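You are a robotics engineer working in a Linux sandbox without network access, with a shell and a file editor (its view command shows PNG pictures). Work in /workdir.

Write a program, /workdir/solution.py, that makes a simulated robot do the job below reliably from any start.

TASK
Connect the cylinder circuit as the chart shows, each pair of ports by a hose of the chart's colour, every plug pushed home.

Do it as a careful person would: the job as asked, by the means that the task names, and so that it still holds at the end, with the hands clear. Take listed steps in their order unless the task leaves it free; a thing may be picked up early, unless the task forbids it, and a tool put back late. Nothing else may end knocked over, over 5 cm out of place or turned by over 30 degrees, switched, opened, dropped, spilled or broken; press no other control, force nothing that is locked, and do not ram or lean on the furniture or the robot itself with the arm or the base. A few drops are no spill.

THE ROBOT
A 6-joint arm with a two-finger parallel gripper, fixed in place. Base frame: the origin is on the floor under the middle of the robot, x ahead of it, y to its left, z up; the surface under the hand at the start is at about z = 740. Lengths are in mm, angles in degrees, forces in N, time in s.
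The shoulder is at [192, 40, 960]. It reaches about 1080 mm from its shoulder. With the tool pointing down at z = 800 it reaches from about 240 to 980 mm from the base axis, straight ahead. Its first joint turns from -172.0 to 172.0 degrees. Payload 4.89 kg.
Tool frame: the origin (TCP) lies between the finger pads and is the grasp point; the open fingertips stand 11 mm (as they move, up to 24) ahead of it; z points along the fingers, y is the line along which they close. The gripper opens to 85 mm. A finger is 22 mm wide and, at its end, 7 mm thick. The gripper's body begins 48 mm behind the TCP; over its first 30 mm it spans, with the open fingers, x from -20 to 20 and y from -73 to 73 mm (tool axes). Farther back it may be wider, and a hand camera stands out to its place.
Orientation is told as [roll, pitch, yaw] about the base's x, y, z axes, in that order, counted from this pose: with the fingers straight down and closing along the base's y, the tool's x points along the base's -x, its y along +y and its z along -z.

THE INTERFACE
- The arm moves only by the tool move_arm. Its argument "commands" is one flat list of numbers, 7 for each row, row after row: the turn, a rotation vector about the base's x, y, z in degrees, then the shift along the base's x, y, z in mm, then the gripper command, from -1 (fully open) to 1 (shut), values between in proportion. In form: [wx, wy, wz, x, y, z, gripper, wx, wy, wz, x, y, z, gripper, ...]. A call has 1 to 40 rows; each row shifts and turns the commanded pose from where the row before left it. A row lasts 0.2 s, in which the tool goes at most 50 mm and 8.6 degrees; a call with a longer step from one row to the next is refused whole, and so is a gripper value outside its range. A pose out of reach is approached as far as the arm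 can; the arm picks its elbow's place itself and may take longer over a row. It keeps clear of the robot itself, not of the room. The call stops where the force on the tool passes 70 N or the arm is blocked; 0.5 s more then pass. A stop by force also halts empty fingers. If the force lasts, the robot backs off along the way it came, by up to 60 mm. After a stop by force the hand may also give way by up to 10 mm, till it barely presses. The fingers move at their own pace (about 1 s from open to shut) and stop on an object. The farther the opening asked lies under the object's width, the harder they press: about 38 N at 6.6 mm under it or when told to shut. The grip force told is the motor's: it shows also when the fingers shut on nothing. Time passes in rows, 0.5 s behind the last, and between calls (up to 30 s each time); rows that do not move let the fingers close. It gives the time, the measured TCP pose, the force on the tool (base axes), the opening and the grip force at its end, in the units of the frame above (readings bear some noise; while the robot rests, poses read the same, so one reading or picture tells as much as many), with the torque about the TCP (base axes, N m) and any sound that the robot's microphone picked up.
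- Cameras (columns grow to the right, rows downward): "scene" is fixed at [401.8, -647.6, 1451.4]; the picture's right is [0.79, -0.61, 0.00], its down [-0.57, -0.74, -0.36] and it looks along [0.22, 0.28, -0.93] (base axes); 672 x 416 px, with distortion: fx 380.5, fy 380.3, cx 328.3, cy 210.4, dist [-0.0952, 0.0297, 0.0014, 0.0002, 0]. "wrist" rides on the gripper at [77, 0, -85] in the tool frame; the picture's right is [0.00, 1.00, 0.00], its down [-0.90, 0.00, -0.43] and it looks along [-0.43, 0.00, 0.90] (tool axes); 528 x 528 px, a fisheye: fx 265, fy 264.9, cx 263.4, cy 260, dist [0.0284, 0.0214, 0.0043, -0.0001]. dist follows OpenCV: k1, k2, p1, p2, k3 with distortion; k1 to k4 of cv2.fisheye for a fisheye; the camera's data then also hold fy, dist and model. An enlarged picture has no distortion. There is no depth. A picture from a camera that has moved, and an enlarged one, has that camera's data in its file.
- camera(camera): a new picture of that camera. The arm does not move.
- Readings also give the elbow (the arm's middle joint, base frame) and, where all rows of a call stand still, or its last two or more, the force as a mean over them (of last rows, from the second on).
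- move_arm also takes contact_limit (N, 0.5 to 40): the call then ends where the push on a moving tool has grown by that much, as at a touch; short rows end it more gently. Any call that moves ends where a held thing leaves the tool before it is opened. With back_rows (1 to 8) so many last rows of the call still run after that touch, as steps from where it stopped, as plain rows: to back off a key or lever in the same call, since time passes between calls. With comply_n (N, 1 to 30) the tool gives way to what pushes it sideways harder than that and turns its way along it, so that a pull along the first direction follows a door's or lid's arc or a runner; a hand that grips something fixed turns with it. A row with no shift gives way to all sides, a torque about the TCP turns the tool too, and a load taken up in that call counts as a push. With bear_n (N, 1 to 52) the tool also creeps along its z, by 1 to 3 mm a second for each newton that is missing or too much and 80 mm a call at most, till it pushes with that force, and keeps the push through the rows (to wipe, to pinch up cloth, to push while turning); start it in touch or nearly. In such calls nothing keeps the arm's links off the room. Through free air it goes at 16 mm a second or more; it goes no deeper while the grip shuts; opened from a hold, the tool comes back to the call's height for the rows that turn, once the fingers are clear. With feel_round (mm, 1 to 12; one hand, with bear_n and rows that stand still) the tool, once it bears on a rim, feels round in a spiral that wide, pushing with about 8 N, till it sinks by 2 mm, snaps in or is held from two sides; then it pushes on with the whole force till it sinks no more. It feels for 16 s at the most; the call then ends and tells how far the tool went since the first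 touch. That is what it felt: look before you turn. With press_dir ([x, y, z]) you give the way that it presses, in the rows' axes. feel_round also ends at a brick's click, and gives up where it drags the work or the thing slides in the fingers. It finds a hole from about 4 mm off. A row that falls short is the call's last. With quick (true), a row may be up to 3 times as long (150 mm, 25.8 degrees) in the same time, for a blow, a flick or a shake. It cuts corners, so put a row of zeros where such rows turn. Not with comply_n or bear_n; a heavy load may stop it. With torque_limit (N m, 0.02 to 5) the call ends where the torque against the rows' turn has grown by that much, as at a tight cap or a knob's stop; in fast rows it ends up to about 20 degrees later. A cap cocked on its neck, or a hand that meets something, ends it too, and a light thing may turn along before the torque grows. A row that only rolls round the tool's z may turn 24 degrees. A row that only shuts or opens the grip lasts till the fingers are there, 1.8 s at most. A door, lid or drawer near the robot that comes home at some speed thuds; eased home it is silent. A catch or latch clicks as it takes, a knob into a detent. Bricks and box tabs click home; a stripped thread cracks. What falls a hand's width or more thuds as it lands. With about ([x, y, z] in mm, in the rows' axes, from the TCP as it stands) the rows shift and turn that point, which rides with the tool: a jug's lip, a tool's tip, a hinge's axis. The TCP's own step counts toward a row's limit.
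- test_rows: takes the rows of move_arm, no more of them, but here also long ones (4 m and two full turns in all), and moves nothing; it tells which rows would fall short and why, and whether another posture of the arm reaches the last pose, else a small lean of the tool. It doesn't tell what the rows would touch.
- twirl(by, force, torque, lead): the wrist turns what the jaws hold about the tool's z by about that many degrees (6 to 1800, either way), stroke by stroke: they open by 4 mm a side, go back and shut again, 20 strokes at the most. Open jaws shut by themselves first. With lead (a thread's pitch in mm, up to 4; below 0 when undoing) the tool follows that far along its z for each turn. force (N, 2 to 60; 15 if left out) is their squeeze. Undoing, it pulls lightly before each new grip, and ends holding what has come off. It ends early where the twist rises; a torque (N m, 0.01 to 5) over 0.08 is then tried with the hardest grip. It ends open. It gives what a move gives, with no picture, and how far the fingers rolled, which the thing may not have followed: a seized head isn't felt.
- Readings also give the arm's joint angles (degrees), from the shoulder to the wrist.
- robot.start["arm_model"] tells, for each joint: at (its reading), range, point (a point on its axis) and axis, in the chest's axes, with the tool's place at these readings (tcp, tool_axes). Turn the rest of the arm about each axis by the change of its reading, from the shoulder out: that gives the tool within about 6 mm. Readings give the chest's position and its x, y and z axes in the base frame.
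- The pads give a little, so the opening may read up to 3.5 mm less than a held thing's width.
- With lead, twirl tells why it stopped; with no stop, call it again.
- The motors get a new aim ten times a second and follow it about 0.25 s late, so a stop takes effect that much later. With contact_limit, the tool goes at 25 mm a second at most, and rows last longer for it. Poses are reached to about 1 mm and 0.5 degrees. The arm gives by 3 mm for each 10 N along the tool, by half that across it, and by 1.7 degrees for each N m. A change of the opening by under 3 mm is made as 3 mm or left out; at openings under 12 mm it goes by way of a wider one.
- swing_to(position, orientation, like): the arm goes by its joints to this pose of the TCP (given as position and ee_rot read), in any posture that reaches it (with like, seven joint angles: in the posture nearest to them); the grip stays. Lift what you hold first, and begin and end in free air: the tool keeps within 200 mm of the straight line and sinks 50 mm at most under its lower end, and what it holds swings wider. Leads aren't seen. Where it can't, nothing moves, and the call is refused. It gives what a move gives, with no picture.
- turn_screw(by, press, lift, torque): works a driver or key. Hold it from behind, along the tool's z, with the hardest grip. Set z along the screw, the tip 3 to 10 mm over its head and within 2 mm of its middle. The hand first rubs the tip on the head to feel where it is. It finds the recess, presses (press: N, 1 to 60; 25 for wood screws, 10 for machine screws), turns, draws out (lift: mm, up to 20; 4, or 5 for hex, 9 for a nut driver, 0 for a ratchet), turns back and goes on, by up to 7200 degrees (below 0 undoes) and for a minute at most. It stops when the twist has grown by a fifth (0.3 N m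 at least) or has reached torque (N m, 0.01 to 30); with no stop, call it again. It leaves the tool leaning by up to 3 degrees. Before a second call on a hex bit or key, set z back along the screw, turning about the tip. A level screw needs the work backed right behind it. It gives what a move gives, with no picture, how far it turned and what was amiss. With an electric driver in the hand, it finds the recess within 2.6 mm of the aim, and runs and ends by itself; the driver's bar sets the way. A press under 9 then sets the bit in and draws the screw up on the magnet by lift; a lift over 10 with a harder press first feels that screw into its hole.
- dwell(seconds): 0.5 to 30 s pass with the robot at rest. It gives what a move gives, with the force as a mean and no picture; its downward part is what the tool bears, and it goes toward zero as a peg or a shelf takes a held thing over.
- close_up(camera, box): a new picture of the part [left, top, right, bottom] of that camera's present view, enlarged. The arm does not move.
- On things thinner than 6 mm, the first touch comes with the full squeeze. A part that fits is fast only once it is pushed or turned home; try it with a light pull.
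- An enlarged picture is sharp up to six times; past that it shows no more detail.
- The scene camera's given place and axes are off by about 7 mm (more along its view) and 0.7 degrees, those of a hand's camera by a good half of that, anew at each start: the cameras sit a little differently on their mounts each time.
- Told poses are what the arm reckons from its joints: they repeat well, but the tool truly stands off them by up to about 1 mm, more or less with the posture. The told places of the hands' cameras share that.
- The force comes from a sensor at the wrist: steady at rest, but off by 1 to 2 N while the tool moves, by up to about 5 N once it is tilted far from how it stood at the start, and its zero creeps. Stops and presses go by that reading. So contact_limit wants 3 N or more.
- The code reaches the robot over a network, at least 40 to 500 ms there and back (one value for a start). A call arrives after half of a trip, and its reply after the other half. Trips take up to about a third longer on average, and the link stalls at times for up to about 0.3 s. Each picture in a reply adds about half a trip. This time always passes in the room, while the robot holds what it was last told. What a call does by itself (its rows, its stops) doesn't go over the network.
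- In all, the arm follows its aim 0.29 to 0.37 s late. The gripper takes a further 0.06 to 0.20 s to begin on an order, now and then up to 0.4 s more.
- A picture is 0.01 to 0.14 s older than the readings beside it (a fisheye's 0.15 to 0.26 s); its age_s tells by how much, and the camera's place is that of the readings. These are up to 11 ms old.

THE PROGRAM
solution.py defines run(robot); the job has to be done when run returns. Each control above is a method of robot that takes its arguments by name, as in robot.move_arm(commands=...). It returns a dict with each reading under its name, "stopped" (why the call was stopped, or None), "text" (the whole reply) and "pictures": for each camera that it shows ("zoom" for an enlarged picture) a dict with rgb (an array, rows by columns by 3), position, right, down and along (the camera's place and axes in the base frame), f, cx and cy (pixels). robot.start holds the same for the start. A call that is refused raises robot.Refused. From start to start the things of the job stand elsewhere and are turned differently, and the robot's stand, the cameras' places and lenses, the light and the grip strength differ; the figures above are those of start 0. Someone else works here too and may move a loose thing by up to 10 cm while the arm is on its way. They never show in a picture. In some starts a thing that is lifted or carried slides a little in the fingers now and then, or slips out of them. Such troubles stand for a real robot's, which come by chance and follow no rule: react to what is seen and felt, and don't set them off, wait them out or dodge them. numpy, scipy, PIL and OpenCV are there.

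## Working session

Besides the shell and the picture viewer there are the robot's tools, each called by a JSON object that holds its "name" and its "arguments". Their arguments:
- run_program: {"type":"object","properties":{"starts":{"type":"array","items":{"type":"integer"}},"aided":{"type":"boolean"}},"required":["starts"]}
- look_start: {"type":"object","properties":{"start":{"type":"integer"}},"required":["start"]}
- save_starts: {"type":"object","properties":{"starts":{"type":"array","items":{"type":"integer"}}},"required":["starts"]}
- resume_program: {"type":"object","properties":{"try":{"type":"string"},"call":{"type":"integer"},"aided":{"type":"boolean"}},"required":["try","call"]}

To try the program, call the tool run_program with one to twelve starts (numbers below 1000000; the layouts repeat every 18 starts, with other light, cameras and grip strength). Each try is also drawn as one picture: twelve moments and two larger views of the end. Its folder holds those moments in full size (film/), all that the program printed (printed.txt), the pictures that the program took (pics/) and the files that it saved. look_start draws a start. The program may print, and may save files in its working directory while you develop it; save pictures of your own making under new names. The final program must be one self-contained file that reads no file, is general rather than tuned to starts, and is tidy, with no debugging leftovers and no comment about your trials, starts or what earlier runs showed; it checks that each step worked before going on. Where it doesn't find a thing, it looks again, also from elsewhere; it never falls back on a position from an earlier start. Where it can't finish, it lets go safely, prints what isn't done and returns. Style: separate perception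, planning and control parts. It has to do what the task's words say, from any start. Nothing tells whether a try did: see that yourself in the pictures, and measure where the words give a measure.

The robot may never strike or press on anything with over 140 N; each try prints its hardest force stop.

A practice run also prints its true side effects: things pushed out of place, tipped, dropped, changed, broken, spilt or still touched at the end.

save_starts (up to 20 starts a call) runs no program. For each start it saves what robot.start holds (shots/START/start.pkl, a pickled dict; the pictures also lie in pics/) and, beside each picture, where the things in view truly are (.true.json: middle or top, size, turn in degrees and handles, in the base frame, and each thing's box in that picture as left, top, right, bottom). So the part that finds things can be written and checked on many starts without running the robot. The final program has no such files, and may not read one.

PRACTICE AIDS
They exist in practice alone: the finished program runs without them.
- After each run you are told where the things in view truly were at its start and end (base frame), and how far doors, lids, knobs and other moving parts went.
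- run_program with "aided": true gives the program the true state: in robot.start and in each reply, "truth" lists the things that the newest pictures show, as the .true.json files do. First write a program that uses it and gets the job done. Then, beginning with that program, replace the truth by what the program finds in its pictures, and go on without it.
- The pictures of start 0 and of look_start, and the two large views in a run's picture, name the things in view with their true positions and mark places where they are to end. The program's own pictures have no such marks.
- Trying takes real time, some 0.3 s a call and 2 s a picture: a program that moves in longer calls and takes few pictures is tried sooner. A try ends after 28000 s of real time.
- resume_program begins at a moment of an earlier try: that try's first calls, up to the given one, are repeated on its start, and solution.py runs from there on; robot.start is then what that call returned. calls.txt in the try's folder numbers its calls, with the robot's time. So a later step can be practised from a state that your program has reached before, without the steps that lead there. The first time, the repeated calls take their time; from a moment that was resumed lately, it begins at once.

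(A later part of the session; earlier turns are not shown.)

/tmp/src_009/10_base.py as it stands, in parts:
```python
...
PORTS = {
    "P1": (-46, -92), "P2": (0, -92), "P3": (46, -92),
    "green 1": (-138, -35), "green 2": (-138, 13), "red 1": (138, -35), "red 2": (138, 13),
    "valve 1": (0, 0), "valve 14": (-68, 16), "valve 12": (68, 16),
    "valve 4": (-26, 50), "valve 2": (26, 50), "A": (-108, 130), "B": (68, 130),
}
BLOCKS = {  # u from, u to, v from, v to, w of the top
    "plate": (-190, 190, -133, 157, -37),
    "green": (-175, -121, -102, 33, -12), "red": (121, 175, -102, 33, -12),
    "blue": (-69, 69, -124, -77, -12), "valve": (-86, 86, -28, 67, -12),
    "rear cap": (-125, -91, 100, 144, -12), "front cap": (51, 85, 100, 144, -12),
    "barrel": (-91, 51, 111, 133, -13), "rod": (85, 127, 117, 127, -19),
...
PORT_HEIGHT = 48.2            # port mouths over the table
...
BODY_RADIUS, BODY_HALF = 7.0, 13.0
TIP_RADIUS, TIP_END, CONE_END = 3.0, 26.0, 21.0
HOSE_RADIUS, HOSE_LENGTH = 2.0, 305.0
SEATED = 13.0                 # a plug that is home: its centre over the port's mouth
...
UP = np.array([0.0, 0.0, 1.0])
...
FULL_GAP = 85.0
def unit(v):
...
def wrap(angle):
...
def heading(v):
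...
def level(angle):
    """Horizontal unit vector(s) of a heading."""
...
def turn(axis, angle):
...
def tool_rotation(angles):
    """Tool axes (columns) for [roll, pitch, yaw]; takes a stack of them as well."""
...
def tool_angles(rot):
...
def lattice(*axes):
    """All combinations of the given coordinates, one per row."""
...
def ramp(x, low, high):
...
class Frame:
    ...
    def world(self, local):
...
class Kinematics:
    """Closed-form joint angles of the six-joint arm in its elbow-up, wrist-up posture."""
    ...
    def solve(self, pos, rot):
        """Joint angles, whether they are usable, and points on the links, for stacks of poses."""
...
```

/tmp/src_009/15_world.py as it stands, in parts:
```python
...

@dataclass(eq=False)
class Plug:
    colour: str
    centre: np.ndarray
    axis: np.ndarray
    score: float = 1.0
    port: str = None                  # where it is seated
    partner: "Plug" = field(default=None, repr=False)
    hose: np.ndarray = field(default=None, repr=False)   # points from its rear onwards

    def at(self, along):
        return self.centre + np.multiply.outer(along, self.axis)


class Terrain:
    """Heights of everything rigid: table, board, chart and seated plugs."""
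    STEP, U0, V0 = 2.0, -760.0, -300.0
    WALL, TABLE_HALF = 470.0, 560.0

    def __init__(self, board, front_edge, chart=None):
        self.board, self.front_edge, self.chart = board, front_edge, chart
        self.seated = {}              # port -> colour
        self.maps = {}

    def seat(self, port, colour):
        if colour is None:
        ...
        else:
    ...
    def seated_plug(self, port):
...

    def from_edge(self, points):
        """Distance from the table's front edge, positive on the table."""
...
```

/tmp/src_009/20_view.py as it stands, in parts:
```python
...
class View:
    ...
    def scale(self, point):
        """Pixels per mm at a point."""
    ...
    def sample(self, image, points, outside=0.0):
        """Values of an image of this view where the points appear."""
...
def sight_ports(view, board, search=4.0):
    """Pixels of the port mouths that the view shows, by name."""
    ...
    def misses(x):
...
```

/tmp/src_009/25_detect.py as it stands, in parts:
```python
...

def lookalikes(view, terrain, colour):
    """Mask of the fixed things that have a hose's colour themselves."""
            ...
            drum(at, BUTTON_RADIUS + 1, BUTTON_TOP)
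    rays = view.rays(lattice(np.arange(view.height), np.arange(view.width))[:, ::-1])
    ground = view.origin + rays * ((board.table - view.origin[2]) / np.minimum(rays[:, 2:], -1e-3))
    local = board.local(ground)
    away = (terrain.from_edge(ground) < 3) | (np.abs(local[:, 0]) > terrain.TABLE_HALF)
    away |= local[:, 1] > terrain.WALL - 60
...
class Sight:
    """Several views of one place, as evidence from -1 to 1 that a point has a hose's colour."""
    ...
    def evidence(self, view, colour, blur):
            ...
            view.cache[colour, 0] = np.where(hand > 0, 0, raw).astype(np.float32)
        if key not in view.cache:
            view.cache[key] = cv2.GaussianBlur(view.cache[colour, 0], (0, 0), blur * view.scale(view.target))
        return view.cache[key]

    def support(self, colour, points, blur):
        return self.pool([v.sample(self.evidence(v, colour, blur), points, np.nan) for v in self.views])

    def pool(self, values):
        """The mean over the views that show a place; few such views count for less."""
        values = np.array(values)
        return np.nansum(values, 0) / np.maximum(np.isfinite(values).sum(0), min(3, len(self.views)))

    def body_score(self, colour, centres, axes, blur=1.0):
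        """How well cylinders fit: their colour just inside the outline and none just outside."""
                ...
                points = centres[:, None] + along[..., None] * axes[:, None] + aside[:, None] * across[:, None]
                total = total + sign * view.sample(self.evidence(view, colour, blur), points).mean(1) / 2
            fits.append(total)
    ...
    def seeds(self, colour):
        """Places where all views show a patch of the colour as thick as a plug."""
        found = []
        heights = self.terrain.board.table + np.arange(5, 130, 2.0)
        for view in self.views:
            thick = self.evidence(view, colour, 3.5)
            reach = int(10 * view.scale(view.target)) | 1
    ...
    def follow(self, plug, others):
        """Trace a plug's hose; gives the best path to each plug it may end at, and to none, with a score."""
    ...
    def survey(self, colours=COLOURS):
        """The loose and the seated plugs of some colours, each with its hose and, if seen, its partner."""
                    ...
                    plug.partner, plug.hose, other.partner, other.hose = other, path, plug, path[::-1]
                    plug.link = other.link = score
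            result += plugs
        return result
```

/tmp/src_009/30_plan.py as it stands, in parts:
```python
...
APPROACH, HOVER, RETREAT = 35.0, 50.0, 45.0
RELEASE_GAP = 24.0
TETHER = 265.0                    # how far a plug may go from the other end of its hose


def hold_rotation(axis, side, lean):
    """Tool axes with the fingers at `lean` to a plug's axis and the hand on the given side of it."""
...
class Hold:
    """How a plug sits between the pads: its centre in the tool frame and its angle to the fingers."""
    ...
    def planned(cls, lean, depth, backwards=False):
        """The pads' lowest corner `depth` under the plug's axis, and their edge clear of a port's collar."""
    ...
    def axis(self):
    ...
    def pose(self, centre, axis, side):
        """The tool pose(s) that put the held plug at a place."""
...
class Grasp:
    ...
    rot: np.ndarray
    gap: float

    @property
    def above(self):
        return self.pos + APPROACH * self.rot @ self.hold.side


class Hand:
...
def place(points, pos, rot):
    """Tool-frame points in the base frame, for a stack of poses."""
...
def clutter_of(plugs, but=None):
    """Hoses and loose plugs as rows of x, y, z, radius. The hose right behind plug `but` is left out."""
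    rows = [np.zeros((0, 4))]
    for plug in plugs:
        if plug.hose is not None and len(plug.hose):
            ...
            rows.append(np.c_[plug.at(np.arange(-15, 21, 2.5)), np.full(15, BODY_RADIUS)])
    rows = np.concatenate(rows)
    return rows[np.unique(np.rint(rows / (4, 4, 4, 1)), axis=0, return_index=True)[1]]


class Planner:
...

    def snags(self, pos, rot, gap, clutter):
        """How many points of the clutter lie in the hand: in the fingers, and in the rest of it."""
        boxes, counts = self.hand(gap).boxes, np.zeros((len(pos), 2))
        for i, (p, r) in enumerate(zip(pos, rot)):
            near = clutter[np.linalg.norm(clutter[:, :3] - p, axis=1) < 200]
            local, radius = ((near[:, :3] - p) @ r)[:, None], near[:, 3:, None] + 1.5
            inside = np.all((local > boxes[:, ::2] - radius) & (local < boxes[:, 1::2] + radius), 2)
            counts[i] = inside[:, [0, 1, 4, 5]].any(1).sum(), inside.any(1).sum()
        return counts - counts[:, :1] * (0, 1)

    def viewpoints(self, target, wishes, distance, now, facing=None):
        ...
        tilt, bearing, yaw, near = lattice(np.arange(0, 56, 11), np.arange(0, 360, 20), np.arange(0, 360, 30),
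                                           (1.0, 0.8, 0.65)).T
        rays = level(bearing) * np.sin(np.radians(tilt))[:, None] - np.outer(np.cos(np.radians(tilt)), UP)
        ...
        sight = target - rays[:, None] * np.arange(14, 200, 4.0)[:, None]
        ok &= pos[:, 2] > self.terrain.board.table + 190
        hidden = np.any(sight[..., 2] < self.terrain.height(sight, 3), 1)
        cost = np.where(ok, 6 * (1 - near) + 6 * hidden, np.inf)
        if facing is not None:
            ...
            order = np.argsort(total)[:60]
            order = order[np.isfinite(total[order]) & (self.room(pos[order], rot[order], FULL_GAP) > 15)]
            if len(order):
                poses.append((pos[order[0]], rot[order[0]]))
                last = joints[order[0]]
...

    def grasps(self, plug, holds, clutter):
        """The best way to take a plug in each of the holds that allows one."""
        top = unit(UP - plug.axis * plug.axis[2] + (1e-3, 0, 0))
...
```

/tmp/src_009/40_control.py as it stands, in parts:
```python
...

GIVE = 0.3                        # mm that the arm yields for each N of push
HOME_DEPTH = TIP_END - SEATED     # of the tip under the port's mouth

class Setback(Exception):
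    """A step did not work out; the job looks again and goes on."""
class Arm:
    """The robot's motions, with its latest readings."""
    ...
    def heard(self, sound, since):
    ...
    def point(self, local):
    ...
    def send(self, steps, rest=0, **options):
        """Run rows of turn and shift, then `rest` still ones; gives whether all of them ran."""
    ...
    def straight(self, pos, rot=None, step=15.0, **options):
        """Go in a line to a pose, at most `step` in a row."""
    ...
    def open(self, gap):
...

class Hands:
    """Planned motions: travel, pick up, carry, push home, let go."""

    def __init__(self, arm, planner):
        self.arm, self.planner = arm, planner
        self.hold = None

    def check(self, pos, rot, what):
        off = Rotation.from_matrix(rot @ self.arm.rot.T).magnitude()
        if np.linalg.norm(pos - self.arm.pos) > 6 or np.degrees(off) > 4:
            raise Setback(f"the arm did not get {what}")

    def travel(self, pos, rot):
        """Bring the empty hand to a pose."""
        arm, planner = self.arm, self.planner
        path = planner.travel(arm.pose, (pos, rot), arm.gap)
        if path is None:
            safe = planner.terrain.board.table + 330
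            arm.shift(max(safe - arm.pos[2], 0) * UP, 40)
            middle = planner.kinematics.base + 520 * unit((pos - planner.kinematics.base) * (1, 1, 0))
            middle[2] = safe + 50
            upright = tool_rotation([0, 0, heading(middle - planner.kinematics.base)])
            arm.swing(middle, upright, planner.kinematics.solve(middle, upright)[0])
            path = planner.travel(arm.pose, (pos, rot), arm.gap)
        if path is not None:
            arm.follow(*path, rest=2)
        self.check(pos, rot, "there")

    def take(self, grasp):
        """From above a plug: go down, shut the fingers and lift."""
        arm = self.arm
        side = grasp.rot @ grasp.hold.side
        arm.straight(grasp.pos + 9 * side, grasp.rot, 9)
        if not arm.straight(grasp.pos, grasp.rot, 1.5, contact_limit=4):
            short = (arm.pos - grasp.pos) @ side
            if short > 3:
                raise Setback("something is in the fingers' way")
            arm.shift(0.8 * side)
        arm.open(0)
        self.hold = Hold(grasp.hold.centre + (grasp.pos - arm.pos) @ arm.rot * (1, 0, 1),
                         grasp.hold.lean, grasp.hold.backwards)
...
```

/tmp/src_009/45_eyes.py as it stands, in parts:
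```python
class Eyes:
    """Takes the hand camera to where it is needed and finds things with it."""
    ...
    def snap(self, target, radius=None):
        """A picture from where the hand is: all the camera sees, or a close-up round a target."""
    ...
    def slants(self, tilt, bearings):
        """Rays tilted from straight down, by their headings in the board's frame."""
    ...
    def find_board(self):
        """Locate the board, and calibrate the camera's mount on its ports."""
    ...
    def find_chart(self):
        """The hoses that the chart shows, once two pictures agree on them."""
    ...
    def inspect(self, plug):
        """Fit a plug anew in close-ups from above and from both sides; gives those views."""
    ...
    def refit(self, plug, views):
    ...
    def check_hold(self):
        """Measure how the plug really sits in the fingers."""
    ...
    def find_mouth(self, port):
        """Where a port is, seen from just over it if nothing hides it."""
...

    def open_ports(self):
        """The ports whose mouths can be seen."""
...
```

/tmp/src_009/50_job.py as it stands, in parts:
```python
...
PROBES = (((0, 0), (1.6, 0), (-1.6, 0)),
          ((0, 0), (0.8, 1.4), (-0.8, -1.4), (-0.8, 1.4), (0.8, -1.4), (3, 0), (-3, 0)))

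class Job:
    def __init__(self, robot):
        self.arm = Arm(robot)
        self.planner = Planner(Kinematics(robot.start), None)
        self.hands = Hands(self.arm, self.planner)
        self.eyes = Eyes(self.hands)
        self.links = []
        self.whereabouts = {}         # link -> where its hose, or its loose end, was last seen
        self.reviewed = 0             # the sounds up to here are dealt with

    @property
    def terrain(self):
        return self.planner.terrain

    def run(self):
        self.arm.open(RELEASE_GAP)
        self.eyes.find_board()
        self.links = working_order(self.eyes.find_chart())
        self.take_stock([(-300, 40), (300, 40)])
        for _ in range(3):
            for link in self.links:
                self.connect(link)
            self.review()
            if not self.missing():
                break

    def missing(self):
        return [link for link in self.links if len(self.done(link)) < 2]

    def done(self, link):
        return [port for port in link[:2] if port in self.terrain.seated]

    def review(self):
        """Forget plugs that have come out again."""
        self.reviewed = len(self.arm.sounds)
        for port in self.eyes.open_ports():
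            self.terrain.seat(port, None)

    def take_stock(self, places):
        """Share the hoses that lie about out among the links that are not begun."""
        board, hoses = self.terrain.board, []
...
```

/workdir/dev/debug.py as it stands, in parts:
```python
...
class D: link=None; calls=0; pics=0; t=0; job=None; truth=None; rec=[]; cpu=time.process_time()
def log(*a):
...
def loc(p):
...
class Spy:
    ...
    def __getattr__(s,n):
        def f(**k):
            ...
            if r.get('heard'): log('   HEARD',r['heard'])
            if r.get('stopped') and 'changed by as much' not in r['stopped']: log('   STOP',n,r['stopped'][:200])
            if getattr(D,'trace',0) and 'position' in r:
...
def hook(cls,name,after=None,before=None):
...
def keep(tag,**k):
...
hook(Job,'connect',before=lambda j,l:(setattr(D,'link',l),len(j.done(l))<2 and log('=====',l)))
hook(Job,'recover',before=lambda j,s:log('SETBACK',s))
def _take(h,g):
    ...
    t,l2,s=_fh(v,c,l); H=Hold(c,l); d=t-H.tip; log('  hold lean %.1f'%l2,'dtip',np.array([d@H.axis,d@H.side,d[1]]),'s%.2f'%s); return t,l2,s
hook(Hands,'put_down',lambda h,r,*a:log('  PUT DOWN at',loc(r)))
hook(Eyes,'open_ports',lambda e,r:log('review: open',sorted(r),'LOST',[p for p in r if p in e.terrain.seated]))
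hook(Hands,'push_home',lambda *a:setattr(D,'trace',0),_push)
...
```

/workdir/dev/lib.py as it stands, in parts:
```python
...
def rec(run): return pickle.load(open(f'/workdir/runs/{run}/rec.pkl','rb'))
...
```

View /workdir/dev/o.png

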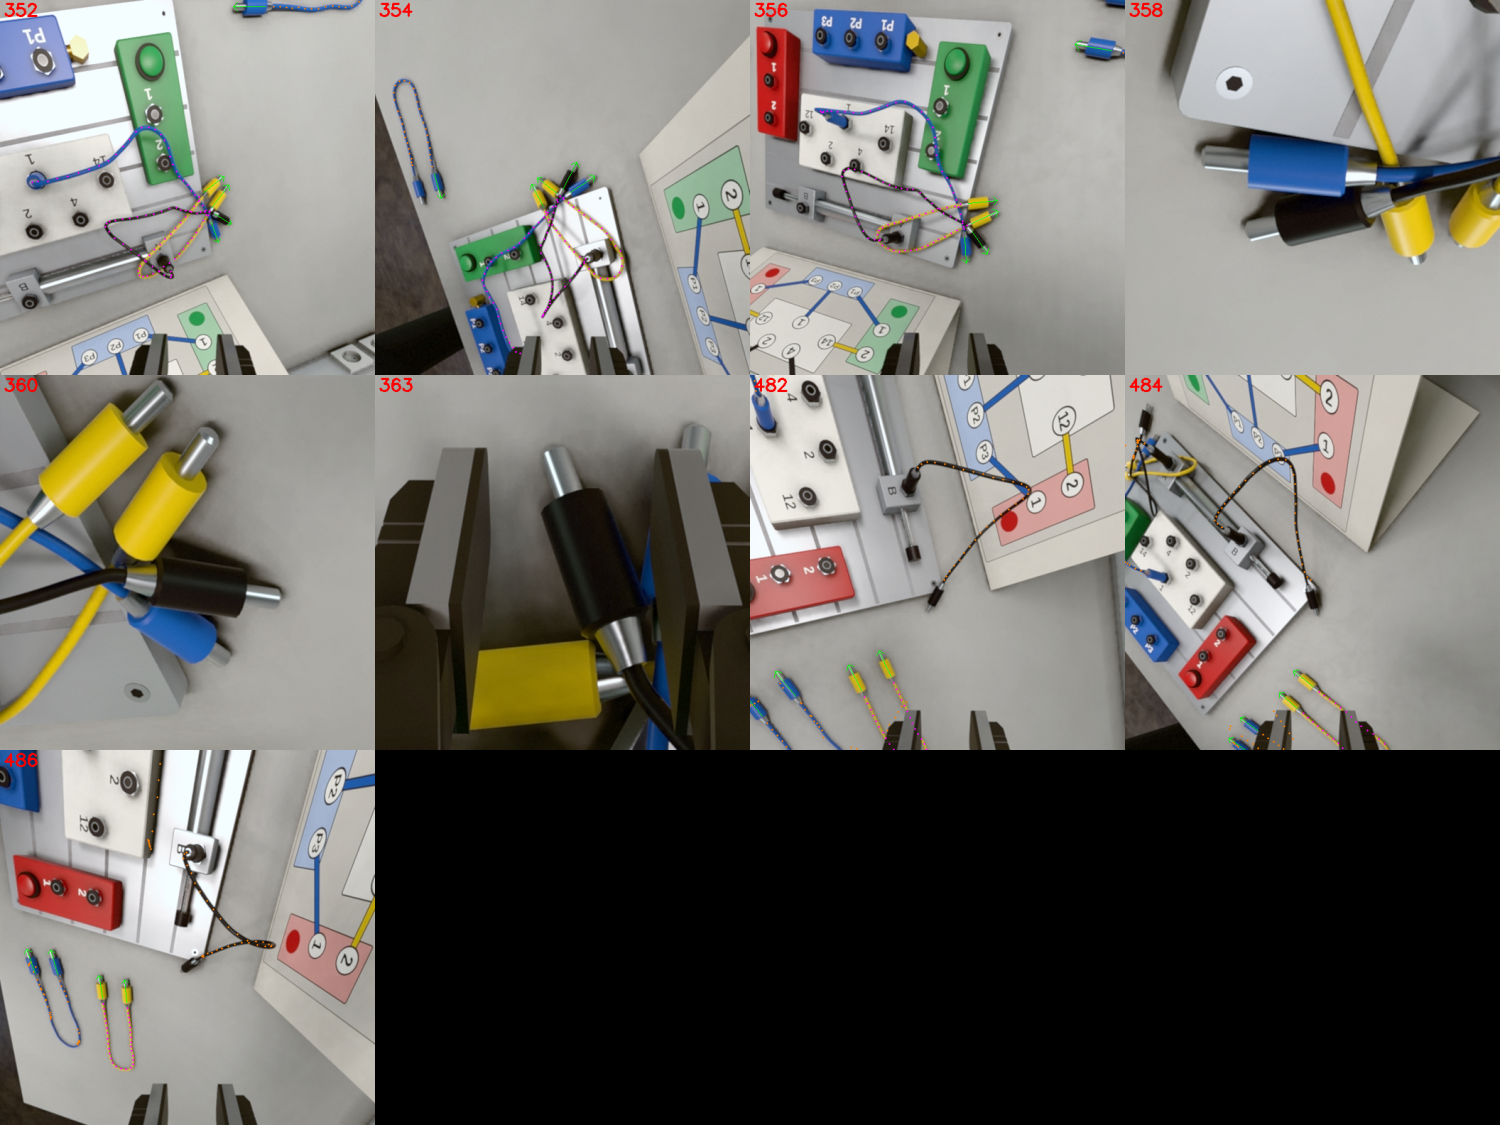

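```bash
cd /workdir
for r in 009_start0 009_start1 009_start12; do echo $r; grep -E "fit 3.*>" runs/$r/log.txt | sed -E 's/ +/ /g; s/TRUE.*//' | cut -d' ' -f6- | head -9; done; python3 - <<'E'
exec(open('/workdir/dev/lib.py').read())
st=pickle.load(open(glob.glob('/workdir/shots/*/start.pkl')[0],'rb')); print(Kinematics(st).limits)
R=rec('009_start0'); print([ (x['name']) for x in R[0]['truth']][:20]); print(R[0]['truth'][0])
E
ls runs; cat dev/build.py
```

```text
009_start0
blu[-203.7 94.6 -37.5] h138 e-19 s0.85 L0.88>valve 1 
bla[-215.4 193.3 -37.5] h88 e-17 s0.51 L0.89>A 
bla[253. 160.1 -38.9] h41 e-16 s0.48 L0.85>B 
yel[-206.5 23.1 -34.1] h-122 e-28 s0.82 L0.96>green 2 
yel[207. 22.2 -23.3] h49 e-78 s0.81 L0.94>red 2 
blu[-230.7 -61. -37.4] h-119 e-16 s0.86 L0.92>green 1 
blu[215.3 -51.3 -37.8] h-61 e-17 s0.81 L0.89>red 1 
009_start1
blu[-203.3 106.7 -37.8] h135 e-18 s0.86 L0.89>valve 1 
bla[-164.1 189. -36.5] h-168 e-31 s0.55 L0.44>A 
bla[199.8 162.8 -39. ] h70 e-23 s0.54 L0.72>B 
bla[217.4 115.2 -43.1] h-53 e0 s0.51 L0.60>B 
bla[239.3 118.8 -41.7] h6 e1 s0.55 L0.77>B 
yel[-214.4 -43.4 -33.8] h-85 e-29 s0.73 L0.94>green 2 
yel[-212. -41. -36.8] h-88 e-22 s0.74 L0.94>green 2 
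yel[230.2 58.4 -38.2] h99 e-18 s0.84 L0.94>red 2 
blu[-221.2 -35. -37.4] h-125 e-17 s0.87 L0.93>green 1 
009_start12
blu[-187.9 -55.5 -22.1] h-139 e-45 s0.73 L0.63>valve 1 
bla[-232.2 174.2 -38.5] h102 e-23 s0.57 L0.75>A 
bla[-239.1 143.9 -39.2] h114 e-22 s0.59 L0.68>A 
bla[260.9 142.5 -38.7] h41 e-26 s0.62 L0.62>B 
bla[296.8 139.6 -42.6] h20 e1 s0.63 L0.61>B 
yel[-227.1 36.4 -31.6] h-136 e-32 s0.83 L0.86>green 2 
yel[198.2 -15.5 -37.5] h-83 e-17 s0.77 L0.88>red 2 
blu[-265.6 79.4 -37.5] h97 e-16 s0.85 L0.69>green 1 
blu[224.8 -68.7 -37.6] h-66 e-17 s0.85 L0.84>red 1 
[[-170.  170.]
 [ -95.  112.]
 [   2.  164.]
 [ -66.  273.]
 [-170.  170.]
 [-175.  175.]]
['blue hose', 'blue hose plug', 'blue hose plug', 'yellow hose', 'yellow hose plug', 'yellow hose plug', 'blue hose', 'blue hose plug', 'blue hose plug', 'black hose', 'black hose plug', 'black hose plug', 'blue hose', 'blue hose plug', 'blue hose plug', 'yellow hose']
{'name': 'blue hose', 'centre': [753.0, 5.0, 743.0], 'corners': [[802.0, 48.0, 742.0], [676.0, -9.0, 747.0], [696.0, -49.0, 747.0], [815.0, 18.0, 742.0]], 'top_z': 747.0}
002_start1
003_start0
004_start0
005_start0
006_start0
007_start0
007_start1
007_start12
007_start17
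007_start2
007_start4
007_start7
007_start8
008_start0
009_start0
009_start1
009_start12
009_start2
#!/usr/bin/env python3
# build.py [debug] [extra files]: src/*.py -> solution.py
import glob,sys
text=''.join(open(f).read() for f in sorted(glob.glob('/workdir/src/*.py')))
for a in sys.argv[1:]:
    text+='\n\n'+open('/workdir/dev/debug.py' if a=='debug' else a).read()
compile(text,'solution.py','exec')
open('/workdir/solution.py','w').write(text); print(len(text.splitlines()),'lines')
```

```bash
cd /workdir; python3 - <<'E'
import re
def sub(f,a,b,n=1):
    s=open(f).read(); assert s.count(a)>=1,(f,a); open(f,'w').write(s.replace(a,b,n))
# ---- world
sub('src/15_world.py','''    WALL, TABLE_HALF = 470.0, 560.0
''','''    WALL, TABLE_HALF = 470.0, 560.0
    LOOP_TOP, LOOP_REACH = 228.0, 230.0    # of a seated plug's hose: over the table, and from its port
''')
sub('src/15_world.py','''    def from_edge(self, points):''','''    def canopy(self, points):
        """The height up to which the seated plugs' hoses may stand."""
        nearest = np.full(points.shape[:-1], self.LOOP_REACH)
        for port in self.seated:
            nearest = np.minimum(nearest, np.linalg.norm((points - self.board.port(port))[..., :2], axis=-1))
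        return self.board.table + self.LOOP_TOP * np.sqrt(1 - (nearest / self.LOOP_REACH) ** 2)

    def distances(self, origin, rays):
        """How far rays run before they meet one of the board's blocks."""
        start, steps = self.board.local(origin), (1 / (rays @ self.board.axes + 1e-9)).astype(np.float32)
        nearest = np.full(len(rays), 5000, np.float32)
        for u0, u1, v0, v1, top in BLOCKS.values():
            a, b = ((corner - start).astype(np.float32) * steps for corner in ((u0, v0, -PORT_HEIGHT), (u1, v1, top)))
            enter, leave = np.minimum(a, b).max(1), np.maximum(a, b).min(1)
            nearest = np.where((enter < leave) & (enter > 0), np.minimum(nearest, enter), nearest)
        return nearest

    def from_edge(self, points):''')
# ---- detect
sub('src/25_detect.py','''def lookalikes(view, terrain, colour):''','''def backdrop(view, terrain):
    """Per pixel: where its ray meets the table's plane, and how far off the board is along it."""
    if "backdrop" not in view.cache:
        rays = view.rays(lattice(np.arange(view.height), np.arange(view.width))[:, ::-1])
        ground = view.origin + rays * ((terrain.board.table - view.origin[2]) / np.minimum(rays[:, 2:], -1e-3))
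        view.cache["backdrop"] = ground, terrain.distances(view.origin, rays).reshape(view.height, view.width)
    return view.cache["backdrop"]


def lookalikes(view, terrain, colour):''')
sub('src/25_detect.py','''    rays = view.rays(lattice(np.arange(view.height), np.arange(view.width))[:, ::-1])
    ground = view.origin + rays * ((board.table - view.origin[2]) / np.minimum(rays[:, 2:], -1e-3))
    local = board.local(ground)
''','''    ground = backdrop(view, terrain)[0]
    local = board.local(ground)
''')
sub('src/25_detect.py','''        if key not in view.cache:
            view.cache[key] = cv2.GaussianBlur(view.cache[colour, 0], (0, 0), blur * view.scale(view.target))
        return view.cache[key]

    def support(self, colour, points, blur):
        return self.pool([v.sample(self.evidence(v, colour, blur), points, np.nan) for v in self.views])
''','''        if key not in view.cache:
            blurred = cv2.GaussianBlur(view.cache[colour, 0], (0, 0), blur * view.scale(view.target))
            view.cache[key] = np.dstack([blurred, backdrop(view, self.terrain)[1]])
        return view.cache[key]

    def look(self, view, colour, points, blur):
        """One view's evidence at points; none where they are outside it or behind the board's blocks."""
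        seen = view.sample(self.evidence(view, colour, blur), points, np.nan)
        return np.where(np.linalg.norm(points - view.origin, axis=-1) > seen[..., 1] + 12, np.nan, seen[..., 0])

    def support(self, colour, points, blur):
        return self.pool([self.look(view, colour, points, blur) for view in self.views])
''')
sub('src/25_detect.py','''total = total + sign * view.sample(self.evidence(view, colour, blur), points).mean(1) / 2''','''total = total + sign * np.nan_to_num(self.look(view, colour, points, blur)).mean(1) / 2''')
sub('src/25_detect.py','thick = self.evidence(view, colour, 3.5)','thick = self.evidence(view, colour, 3.5)[..., 0]')
sub('src/25_detect.py','''                    plug.link = other.link = score
''','''                    plug.sureness = other.sureness = score
''')
sub('src/15_world.py','''    hose: np.ndarray = field(default=None, repr=False)   # points from its rear onwards
''','''    hose: np.ndarray = field(default=None, repr=False)   # points from its rear onwards
    sureness: float = 0.0             # that the hose ends at the partner
''')

# ---- plan
s=open('src/30_plan.py').read()
s=s.replace('''TETHER = 265.0                    # how far a plug may go from the other end of its hose
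''','''TETHER = 265.0                    # how far a plug may go from the other end of its hose
HANG, HANG_ASIDE = 268.0, 40.0    # the far tip of a hose that hangs from an upright plug: under it, and off the hand
LAID = 225.0                      # from a port to the loose plug of a hose that is laid out straight
''')
s=s.replace('''    gap: float

    @property
    def above(self):
        return self.pos + APPROACH * self.rot @ self.hold.side
''','''    gap: float
    way: np.ndarray               # from where the fingers come, and whither they lift

    @property
    def above(self):
        return self.pos + APPROACH * self.way
''')
s=s.replace('''    rows = np.concatenate(rows)
    return rows[np.unique(np.rint(rows / (4, 4, 4, 1)), axis=0, return_index=True)[1]]
''','''    return merged(rows)


def merged(clutters):
    rows = np.concatenate([np.zeros((0, 4)), *clutters])
    return rows[np.unique(np.rint(rows / (4, 4, 4, 1)), axis=0, return_index=True)[1]]


def off_clutter(points, clutter):
    """Distances to the nearest clutter, in as many dimensions as the points have."""
    size = points.shape[-1]
    return cKDTree(clutter[:, :size]).query(points)[0] if len(clutter) else np.full(points.shape[:-1], np.inf)


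def wrap_cost(sides, hose_ways):
    """The cost of having the hand on the side of a port that its plug's hose runs to."""
    return 2 * (np.degrees(np.arccos(np.clip(-unit(hose_ways * (1, 1, 0)) @ sides.T, -1, 1))) / 100) ** 3


def coil_cost(change):
    """The cost of turning a plug about the vertical while its hose is fast at the other end."""
    return 1.5 * (np.abs(change) / 100) ** 3
''').replace('''    rows = [np.zeros((0, 4))]
    for plug in plugs:''','''    rows = []
    for plug in plugs:''')
s=s.replace('''    def snags(self, pos, rot, gap, clutter):
        """How many points of the clutter lie in the hand: in the fingers, and in the rest of it."""
        boxes, counts = self.hand(gap).boxes, np.zeros((len(pos), 2))
        for i, (p, r) in enumerate(zip(pos, rot)):
            near = clutter[np.linalg.norm(clutter[:, :3] - p, axis=1) < 200]
            local, radius = ((near[:, :3] - p) @ r)[:, None], near[:, 3:, None] + 1.5
            inside = np.all((local > boxes[:, ::2] - radius) & (local < boxes[:, 1::2] + radius), 2)
            counts[i] = inside[:, [0, 1, 4, 5]].any(1).sum(), inside.any(1).sum()
        return counts - counts[:, :1] * (0, 1)
''','''    def headroom(self, pos, rot, gap):
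        """By how much the hand is above all that the seated plugs' hoses can reach."""
        hand = self.hand(gap)
        points = place(np.concatenate([hand.fingers[::7], hand.body[::3]]), pos, rot)
        return (points[..., 2] - self.terrain.canopy(points)).min(-1)

    def winding(self, pos, rot):
        """The hand's turn about the vertical, counted through the wrist's range without a jump."""
        joints = self.kinematics.solve(pos, rot)[0]
        return joints[..., 0] - joints[..., 5]

    def snags(self, pos, rot, gap, clutter, margin=1.5):
        """How much of the clutter lies in the hand: in the fingers, and in the rest of it. Plugs count most."""
        boxes, counts = self.hand(gap).boxes, np.zeros((len(pos), 2))
        for i, (p, r) in enumerate(zip(pos, rot)):
            near = clutter[np.linalg.norm(clutter[:, :3] - p, axis=1) < 200]
            local, radius = ((near[:, :3] - p) @ r)[:, None], near[:, 3:, None] + margin
            inside = np.all((local > boxes[:, ::2] - radius) & (local < boxes[:, 1::2] + radius), 2)
            counts[i] = (near[:, 3] / HOSE_RADIUS) @ np.c_[inside[:, [0, 1, 4, 5]].any(1), inside.any(1)]
        return counts - counts[:, :1] * (0, 1)
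''')
s=s.replace("(1.0, 0.8, 0.65)).T","(1.3, 1.0, 0.8, 0.65)).T")
s=s.replace('''        ok &= pos[:, 2] > self.terrain.board.table + 190
''','''        ok &= pos[:, 2] > np.maximum(self.terrain.board.table + 170, self.terrain.canopy(pos) + 35)
''').replace("6 * (1 - near) + 6 * hidden","6 * np.abs(1 - near) + 6 * hidden")
s=s.replace('''            order = order[np.isfinite(total[order]) & (self.room(pos[order], rot[order], FULL_GAP) > 15)]
''','''            order = order[np.isfinite(total[order]) & (self.room(pos[order], rot[order], FULL_GAP) > 15)
                          & (self.headroom(pos[order], rot[order], FULL_GAP) > 0)]
''')
a=s.index("        found = []\n        for hold, extra in holds:")
s=s[:a]+'''        ways = np.tile(UP, (len(sides), 1)) if plug.axis[2] < -0.9 else sides
        found = []
        for hold, extra in holds:
            pos, rot = hold.pose(plug.centre, axes, sides)
            options = []
            for gap, price in ((27, 0.0), (21, 1.5)):
                room = np.minimum(self.room(pos, rot, gap), self.room(pos + APPROACH * ways, rot, gap))
                fit = np.flatnonzero((room > -0.5) & (np.abs(skew) < (1 if plug.port else 2 * (gap - 18))))
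                snags = sum(self.snags(pos[fit] + lift * ways[fit], rot[fit], gap, clutter) for lift in (0, 15))
                snags[:, 0] += self.snags(pos[fit], rot[fit], 16, clutter)[:, 0]
                cost = (extra + price + np.abs(skew[fit]) / 4 + 3 * (top[2] - sides[fit, 2])
                        + np.abs(roll[fit]) / 15 * top[2] ** 2 + snags @ (0.5, 0.06))
                cost += daring * self.rng.random(len(fit))
                options += [Grasp(c, hold, pos[i], rot[i], gap, ways[i]) for c, i in zip(cost, fit)]
            found += sorted(options, key=lambda grasp: grasp.cost)[:2]
        return sorted(found, key=lambda grasp: grasp.cost)

    def stances(self, hold, port, clutter):
        """All round a port: the hand's side, its pose with the held plug home, and the cost of that pose."""
        sides = level(np.arange(0, 360, 10.0))
        pos, rot = hold.pose(self.terrain.board.port(port) + SEATED * UP, -UP, sides)
        stations = (pos + 2 * UP, pos + HOVER * UP, pos - RETREAT * rot[..., 2])
        room = np.min([self.room(p, rot, RELEASE_GAP) for p in stations], 0)
        snags = sum(self.snags(p, rot, RELEASE_GAP, clutter, margin) for p in stations[:2] for margin in (1.5, 12))
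        cost = snags @ (0.08, 0.08) + 2 * ramp(np.abs(self.kinematics.solve(pos, rot)[0][:, 5]), 150, 170)
        return sides, pos, rot, np.where(room > -1, cost, np.inf)

    def insertions(self, hold, port, tether, clutter, start=None):
        """Tool poses over a port for the held plug, as (cost, position, axes), cheapest first."""
        sides, pos, rot, cost = self.stances(hold, port, clutter)
        cost = cost + wrap_cost(sides, tether - self.terrain.board.port(port))
        if start is not None:
            cost = cost + coil_cost(self.winding(pos, rot) - self.winding(*start))
        return [(cost[i], pos[i] + HOVER * UP, rot[i]) for i in np.argsort(cost) if np.isfinite(cost[i])]

    def first_grasp(self, plug, ports, clutter, others, daring):
        """The best grasp from which a whole hose can be lifted and laid from one of its ports, or None."""
        for grasp in self.grasps(plug, PUSH_HOLDS, clutter, daring)[:4]:
            if self.laying((grasp.above, grasp.rot), grasp.hold, ports, others, 0):
                return grasp
        return None

    def second_grasp(self, plug, port, tether, clutter, others, daring):
        """The best grasp from which a hose's loose end can go straight into the port, or None."""
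        options = [(grasp.cost + cost, grasp, pos, rot)
                   for grasp in self.grasps(plug, PUSH_HOLDS, clutter, daring)[:10]
                   for cost, pos, rot in self.insertions(grasp.hold, port, tether, others, (grasp.pos, grasp.rot))[:3]]
        for cost, grasp, pos, rot in sorted(options, key=lambda option: option[0])[:12]:
            if cost < 30 + 5 * daring and self.carry((grasp.above, grasp.rot), (pos, rot), grasp.hold, tether, others):
                return grasp
        return None

    def landings(self, hold, ports, clutter):
        """Which port to serve first and where to lay the hose's other plug, as (cost, port, place)."""
        terrain, regrasp, options = self.terrain, Hold.planned(40, 6.0), []
        bearing, reach = lattice(np.arange(0, 360, 8), (LAID - 60, LAID - 30, LAID)).T
        ways, scatter = level(bearing), lattice((-22, 0, 22), (-22, 0, 22))
        for first, second in (ports, ports[::-1]):
            mouth = terrain.board.port(first)
            spots = mouth + reach[:, None] * ways
            spots[:, 2] = terrain.height(spots) + BODY_RADIUS + 3
            near = spots[:, None] + scatter[:, :1] * ways[:, None] + scatter[:, 1:] * np.cross(UP, ways)[:, None]
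            bad = terrain.height(near, 14) > np.minimum(terrain.height(near), terrain.board.table + 12) + 2
            bad = bad + 2.0 * (terrain.from_edge(near) < 30) + ramp(off_clutter(near[..., :2], clutter), 32, 16)
            cost = 10 * bad.mean(1) + (LAID - reach) / 25 + ramp(terrain.from_edge(spots), 130, 50)
            line = mouth + np.linspace(0.2, 0.9, 8)[:, None, None] * (spots - mouth)
            cost += 3 * ramp(off_clutter(line[..., :2], clutter), 25, 8).mean(0)
            for swing in (-25, 25, 0):
                axes = unit(level(bearing + swing) - 0.3 * UP)
                pos, rot = regrasp.pose(spots, axes, unit(UP - axes * axes[:, 2:]))
                cost += 3 * (self.room(pos, rot, 27) < -1)
            cost += self.snags(pos, rot, 27, clutter, 8) @ (0.08, 0.08)
            sides, end_pos, end_rot, price = self.stances(regrasp, second, clutter)
            price = price + wrap_cost(sides, mouth - terrain.board.port(second))
            cost += (price + coil_cost(self.winding(end_pos, end_rot) - self.winding(pos, rot)[:, None])).min(1)
            sides, _, _, price = self.stances(hold, first, clutter)
            cost += (price + wrap_cost(sides, ways)).min(1)
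            options += [(c, first, spot) for c, spot in zip(cost, spots) if np.isfinite(c)]
        return options

    def laying(self, start, hold, ports, clutter, daring):
        """How to lift a hose clear, set its hanging plug down and draw the held one over a port.

        Gives the port, the other plug's place and the path, or None.
        """
        terrain = self.terrain
        heights = terrain.board.table + np.array([360, 440, 540])
        options = [(cost + np.linalg.norm((spot - start[0])[:2]) / 120 + daring * self.rng.random(), port, spot)
                   for cost, port, spot in self.landings(hold, ports, clutter)]

        def trouble(pos, rot):
            held = place(hold.centre[None], pos, rot)[:, 0]
            tip = held - np.outer(HANG + 70 * (1 + (rot @ hold.axis)[:, 2]), UP)
            hanging = tip[:, 2] > terrain.board.table
            low = hanging & (tip[:, 2] < terrain.height(tip, 30) + 5) | (off_clutter(tip, clutter) < 35)
            moves = np.linalg.norm(np.diff(held[:, :2], axis=0), axis=1)
            return (low | ~hanging | (terrain.from_edge(held) < 10))[1:] @ moves / 25 + len(pos) / 15

        for _, port, spot in sorted(options, key=lambda option: option[0])[:8]:
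            for _, pos, rot in self.insertions(hold, port, spot, clutter)[:3]:
                way = unit((spot - terrain.board.port(port)) * (1, 1, 0))
                pivot = spot + TIP_END * way - (BODY_RADIUS + 3) * UP
                end = pos + rot @ hold.centre - pivot
                share = np.linspace(0, 1, 24)[:, None]
                angle, radius = share * np.arctan2(-end @ way, end[2]), HANG + share * (np.linalg.norm(end) - HANG)
                arc = pivot + radius * (np.cos(angle) * UP - np.sin(angle) * way) - rot @ hold.centre
                arc += (1 - share) * HANG_ASIDE * rot @ hold.side
                arc_rot = np.tile(rot, (len(arc), 1, 1))
                paths = (path[:2] for path in self.paths(start, (arc[0], rot), hold.centre, heights, 18, 5))
                paths = [path for path in paths if self.passable(*path, 14)] if self.passable(arc, arc_rot, 14) else []
                if paths:
                    lift, lift_rot = min(paths, key=lambda path: trouble(*path))
                    return port, spot, (np.vstack([lift, arc[1:]]), np.concatenate([lift_rot, arc_rot[1:]]))
        return None

    def resting_places(self, hold, start, tether, clutter):
        """Tool poses over places where a leaning grasp can take the held plug, as (cost, position, axes)."""
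        board = self.terrain.board
        u, v, bearing = lattice(np.arange(-380, 381, 20), np.arange(-160, 200, 20), np.arange(0, 360, 20)).T
        centres, axes = board.world(np.stack([u, v, 0 * u + BODY_RADIUS + 1.5 - PORT_HEIGHT], 1)), level(bearing)
        away = np.linalg.norm(centres - tether, axis=1)
        ok = (self.terrain.height(centres, 30) < board.table + 1) & (self.terrain.from_edge(centres) > 70)
        ok &= (away < TETHER - 15) & (away > 50)
        centres, axes, bearing = centres[ok], axes[ok], bearing[ok]
        pos, rot = hold.pose(centres, axes, UP)
        cost = np.linalg.norm(pos - start[0], axis=1) / 60 + coil_cost(self.winding(pos, rot) - self.winding(*start))
        cost += 1 - np.sum(axes * unit(centres - tether), 1) + 5 * ramp(off_clutter(centres, clutter), 45, 15)
        regrasp = Hold.planned(45, 6.0)
        for swing, shift in ((0, 0), (-25, 20), (25, 20), (-50, 0), (50, 0)):
            outward = unit((centres - self.kinematics.base) * (1, 1, 0))
            ok = self.kinematics.solve(*regrasp.pose(centres + shift * outward, level(bearing + swing), UP))[1]
            cost += np.where(ok, 0, 30 if swing == 0 else 100 / abs(swing))
        cost[~self.kinematics.solve(pos, rot)[1]] = np.inf
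        order = np.argsort(cost)[:150]
        pos, rot, cost = pos[order], rot[order], cost[order]
        room = np.minimum(self.room(pos, rot, RELEASE_GAP), self.room(pos + APPROACH * UP, rot, RELEASE_GAP))
        return [(cost[i], pos[i] + APPROACH * UP, rot[i]) for i in np.flatnonzero(room > 0)]

    def relocation(self, plug, tether, clutter, others, daring):
        """The best grasp for only laying the plug somewhere handier, or None."""
        options = [(grasp.cost + cost, grasp, pos, rot)
                   for grasp in self.grasps(plug, ANY_HOLDS, clutter, daring)[:16]
                   for cost, pos, rot in self.resting_places(grasp.hold, (grasp.pos, grasp.rot), tether, others)[:2]]
        for _, grasp, pos, rot in sorted(options, key=lambda option: option[0])[:12]:
            if self.carry((grasp.above, grasp.rot), (pos, rot), grasp.hold, tether, others):
                return grasp
        return None

    def paths(self, start, goal, about, heights, step, spin):
        """Paths that take the tool's point `about` up, across and down: positions, axes, and which go across."""
        (p0, r0), (p1, r1) = start, goal
        p0, p1 = p0 + r0 @ about, p1 + r1 @ about
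        a0, a1 = tool_angles(r0), tool_angles(r1)
        change = wrap(a1 - a0)
        change[2] += 360 * np.rint((self.winding(*goal) - self.winding(*start) - change[2]) / 360)
        for pull, height in itertools.product((0, 70, -70, 140, 220), heights):
            ends = []
            for p, r in ((p0, r0), (p1, r1)):
                column = p + np.outer(np.linspace(0, max(height - p[2], 0), 12), UP)
                ok = self.kinematics.solve(column + 8 * UP - r @ about, np.tile(r, (12, 1, 1)))[1]
                ends.append(column[max(np.cumprod(ok).sum() - 1, 0)])
            via = (ends[0] + ends[1]) / 2
            via = via + max(height - via[2], 0) * UP - pull * unit((via - self.kinematics.base) * (1, 1, 0))
            corners = np.array([p0, ends[0], via, ends[1], p1])
            shares = np.array([0, 0, 0.5, 1, 1])
            effort = np.maximum(np.linalg.norm(np.diff(corners, axis=0), axis=1) / step,
                                np.diff(shares) * np.linalg.norm(change) / spin)
            knots = np.r_[0, np.cumsum(np.ceil(effort))] + np.arange(5) * 1e-6
            ticks = np.arange(1, max(knots[-1], 1.5))
            rot = tool_rotation(a0 + np.outer(np.interp(ticks, knots, shares), change))
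            pos = np.stack([np.interp(ticks, knots, c) for c in corners.T], 1) - rot @ about
            yield pos, rot, (ticks >= knots[1] - 0.5) & (ticks <= knots[3] + 0.5)

    def passable(self, pos, rot, gap):
        joints, ok, _ = self.kinematics.solve(pos, rot)
        return ok.all() and np.all(np.abs(np.diff(joints, axis=0)) < 35) and self.room(pos, rot, gap).min() > 0

    def travel(self, start, goal, gap):
        """A path for the empty hand over the hoses, or None."""
        heights = self.terrain.board.table + np.array([170, 220, 275, 350, 120])
        for pos, rot, across in self.paths(start, goal, np.zeros(3), heights, 42, 7.5):
            if np.all(self.headroom(pos[across], rot[across], gap) > 0) and self.passable(pos, rot, gap):
                return pos, rot
        return None

    def carry(self, start, goal, hold, tether, clutter):
        """A path for a held plug that neither pulls on its hose nor ploughs through others, or None."""
        heights = self.terrain.board.table + np.array([60, 115, 150, 185])
        best, least = None, np.inf
        for count, (pos, rot, _) in enumerate(self.paths(start, goal, hold.centre, heights, 14, 5)):
            if best is not None and count % len(heights) == 0:
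                break
            plug = place(hold.centre + np.outer((-CONE_END, 0, TIP_END), hold.axis), pos, rot)
            low = (plug[..., 2] - self.terrain.height(plug, 14)).min(1)
            if not self.passable(pos, rot, 14) or low.min() < min(12, low[0] - 1, low[-1] - 1):
                continue
            reach = np.linalg.norm(plug[:, 0] - tether, axis=1)
            cost = max(reach.max() - max(TETHER - 25, reach[0], reach[-1]), 0) / 4 + len(pos) / 30
            cost += (self.snags(pos[::2], rot[::2], 14, clutter) @ (0.1, 0.05)).sum()
            if cost < least:
                best, least = (pos, rot), cost
        return best
'''
s=s.replace("def grasps(self, plug, holds, clutter):\n        \"\"\"The best way to take a plug in each of the holds that allows one.\"\"\"",
 "def grasps(self, plug, holds, clutter, daring):\n        \"\"\"The best ways to take a plug in each of the holds; `daring` lets dearer ones have their turn.\"\"\"")
s=s.replace('''@dataclass
class Grasp:''','''# Holds with their costs: those that can push a plug home, and all that can move one.
PUSH_HOLDS = [(Hold.planned(lean, depth), abs(lean - 38) / 10 + (6 - depth) * 1.2)
              for lean in (30, 35, 40, 45, 50) for depth in (6.0, 4.5)]
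ANY_HOLDS = [(Hold.planned(lean, depth, backwards), abs(lean - 80) / 40 + (6 - depth) * 0.8)
             for lean in range(30, 131, 20) for depth in (6.0, 4.0) for backwards in (False, True)]


@dataclass
class Grasp:''')
open('src/30_plan.py','w').write(s)

# ---- control
s=open('src/40_control.py').read()
a=s.index("class Hands:")
s=s[:a]+'''class Hands:
    """Planned motions: travel, pick up, carry, push home, let go."""

    def __init__(self, arm, planner):
        self.arm, self.planner = arm, planner
        self.hold = None
        self.misses = []              # by how much the ports lay off their aim: ahead and aside

    def move(self, pos, rot):
        """Follow a path, feeling the way wherever hoses may stand; turn back if the hand is held up."""
        arm, start = self.arm, self.arm.pose
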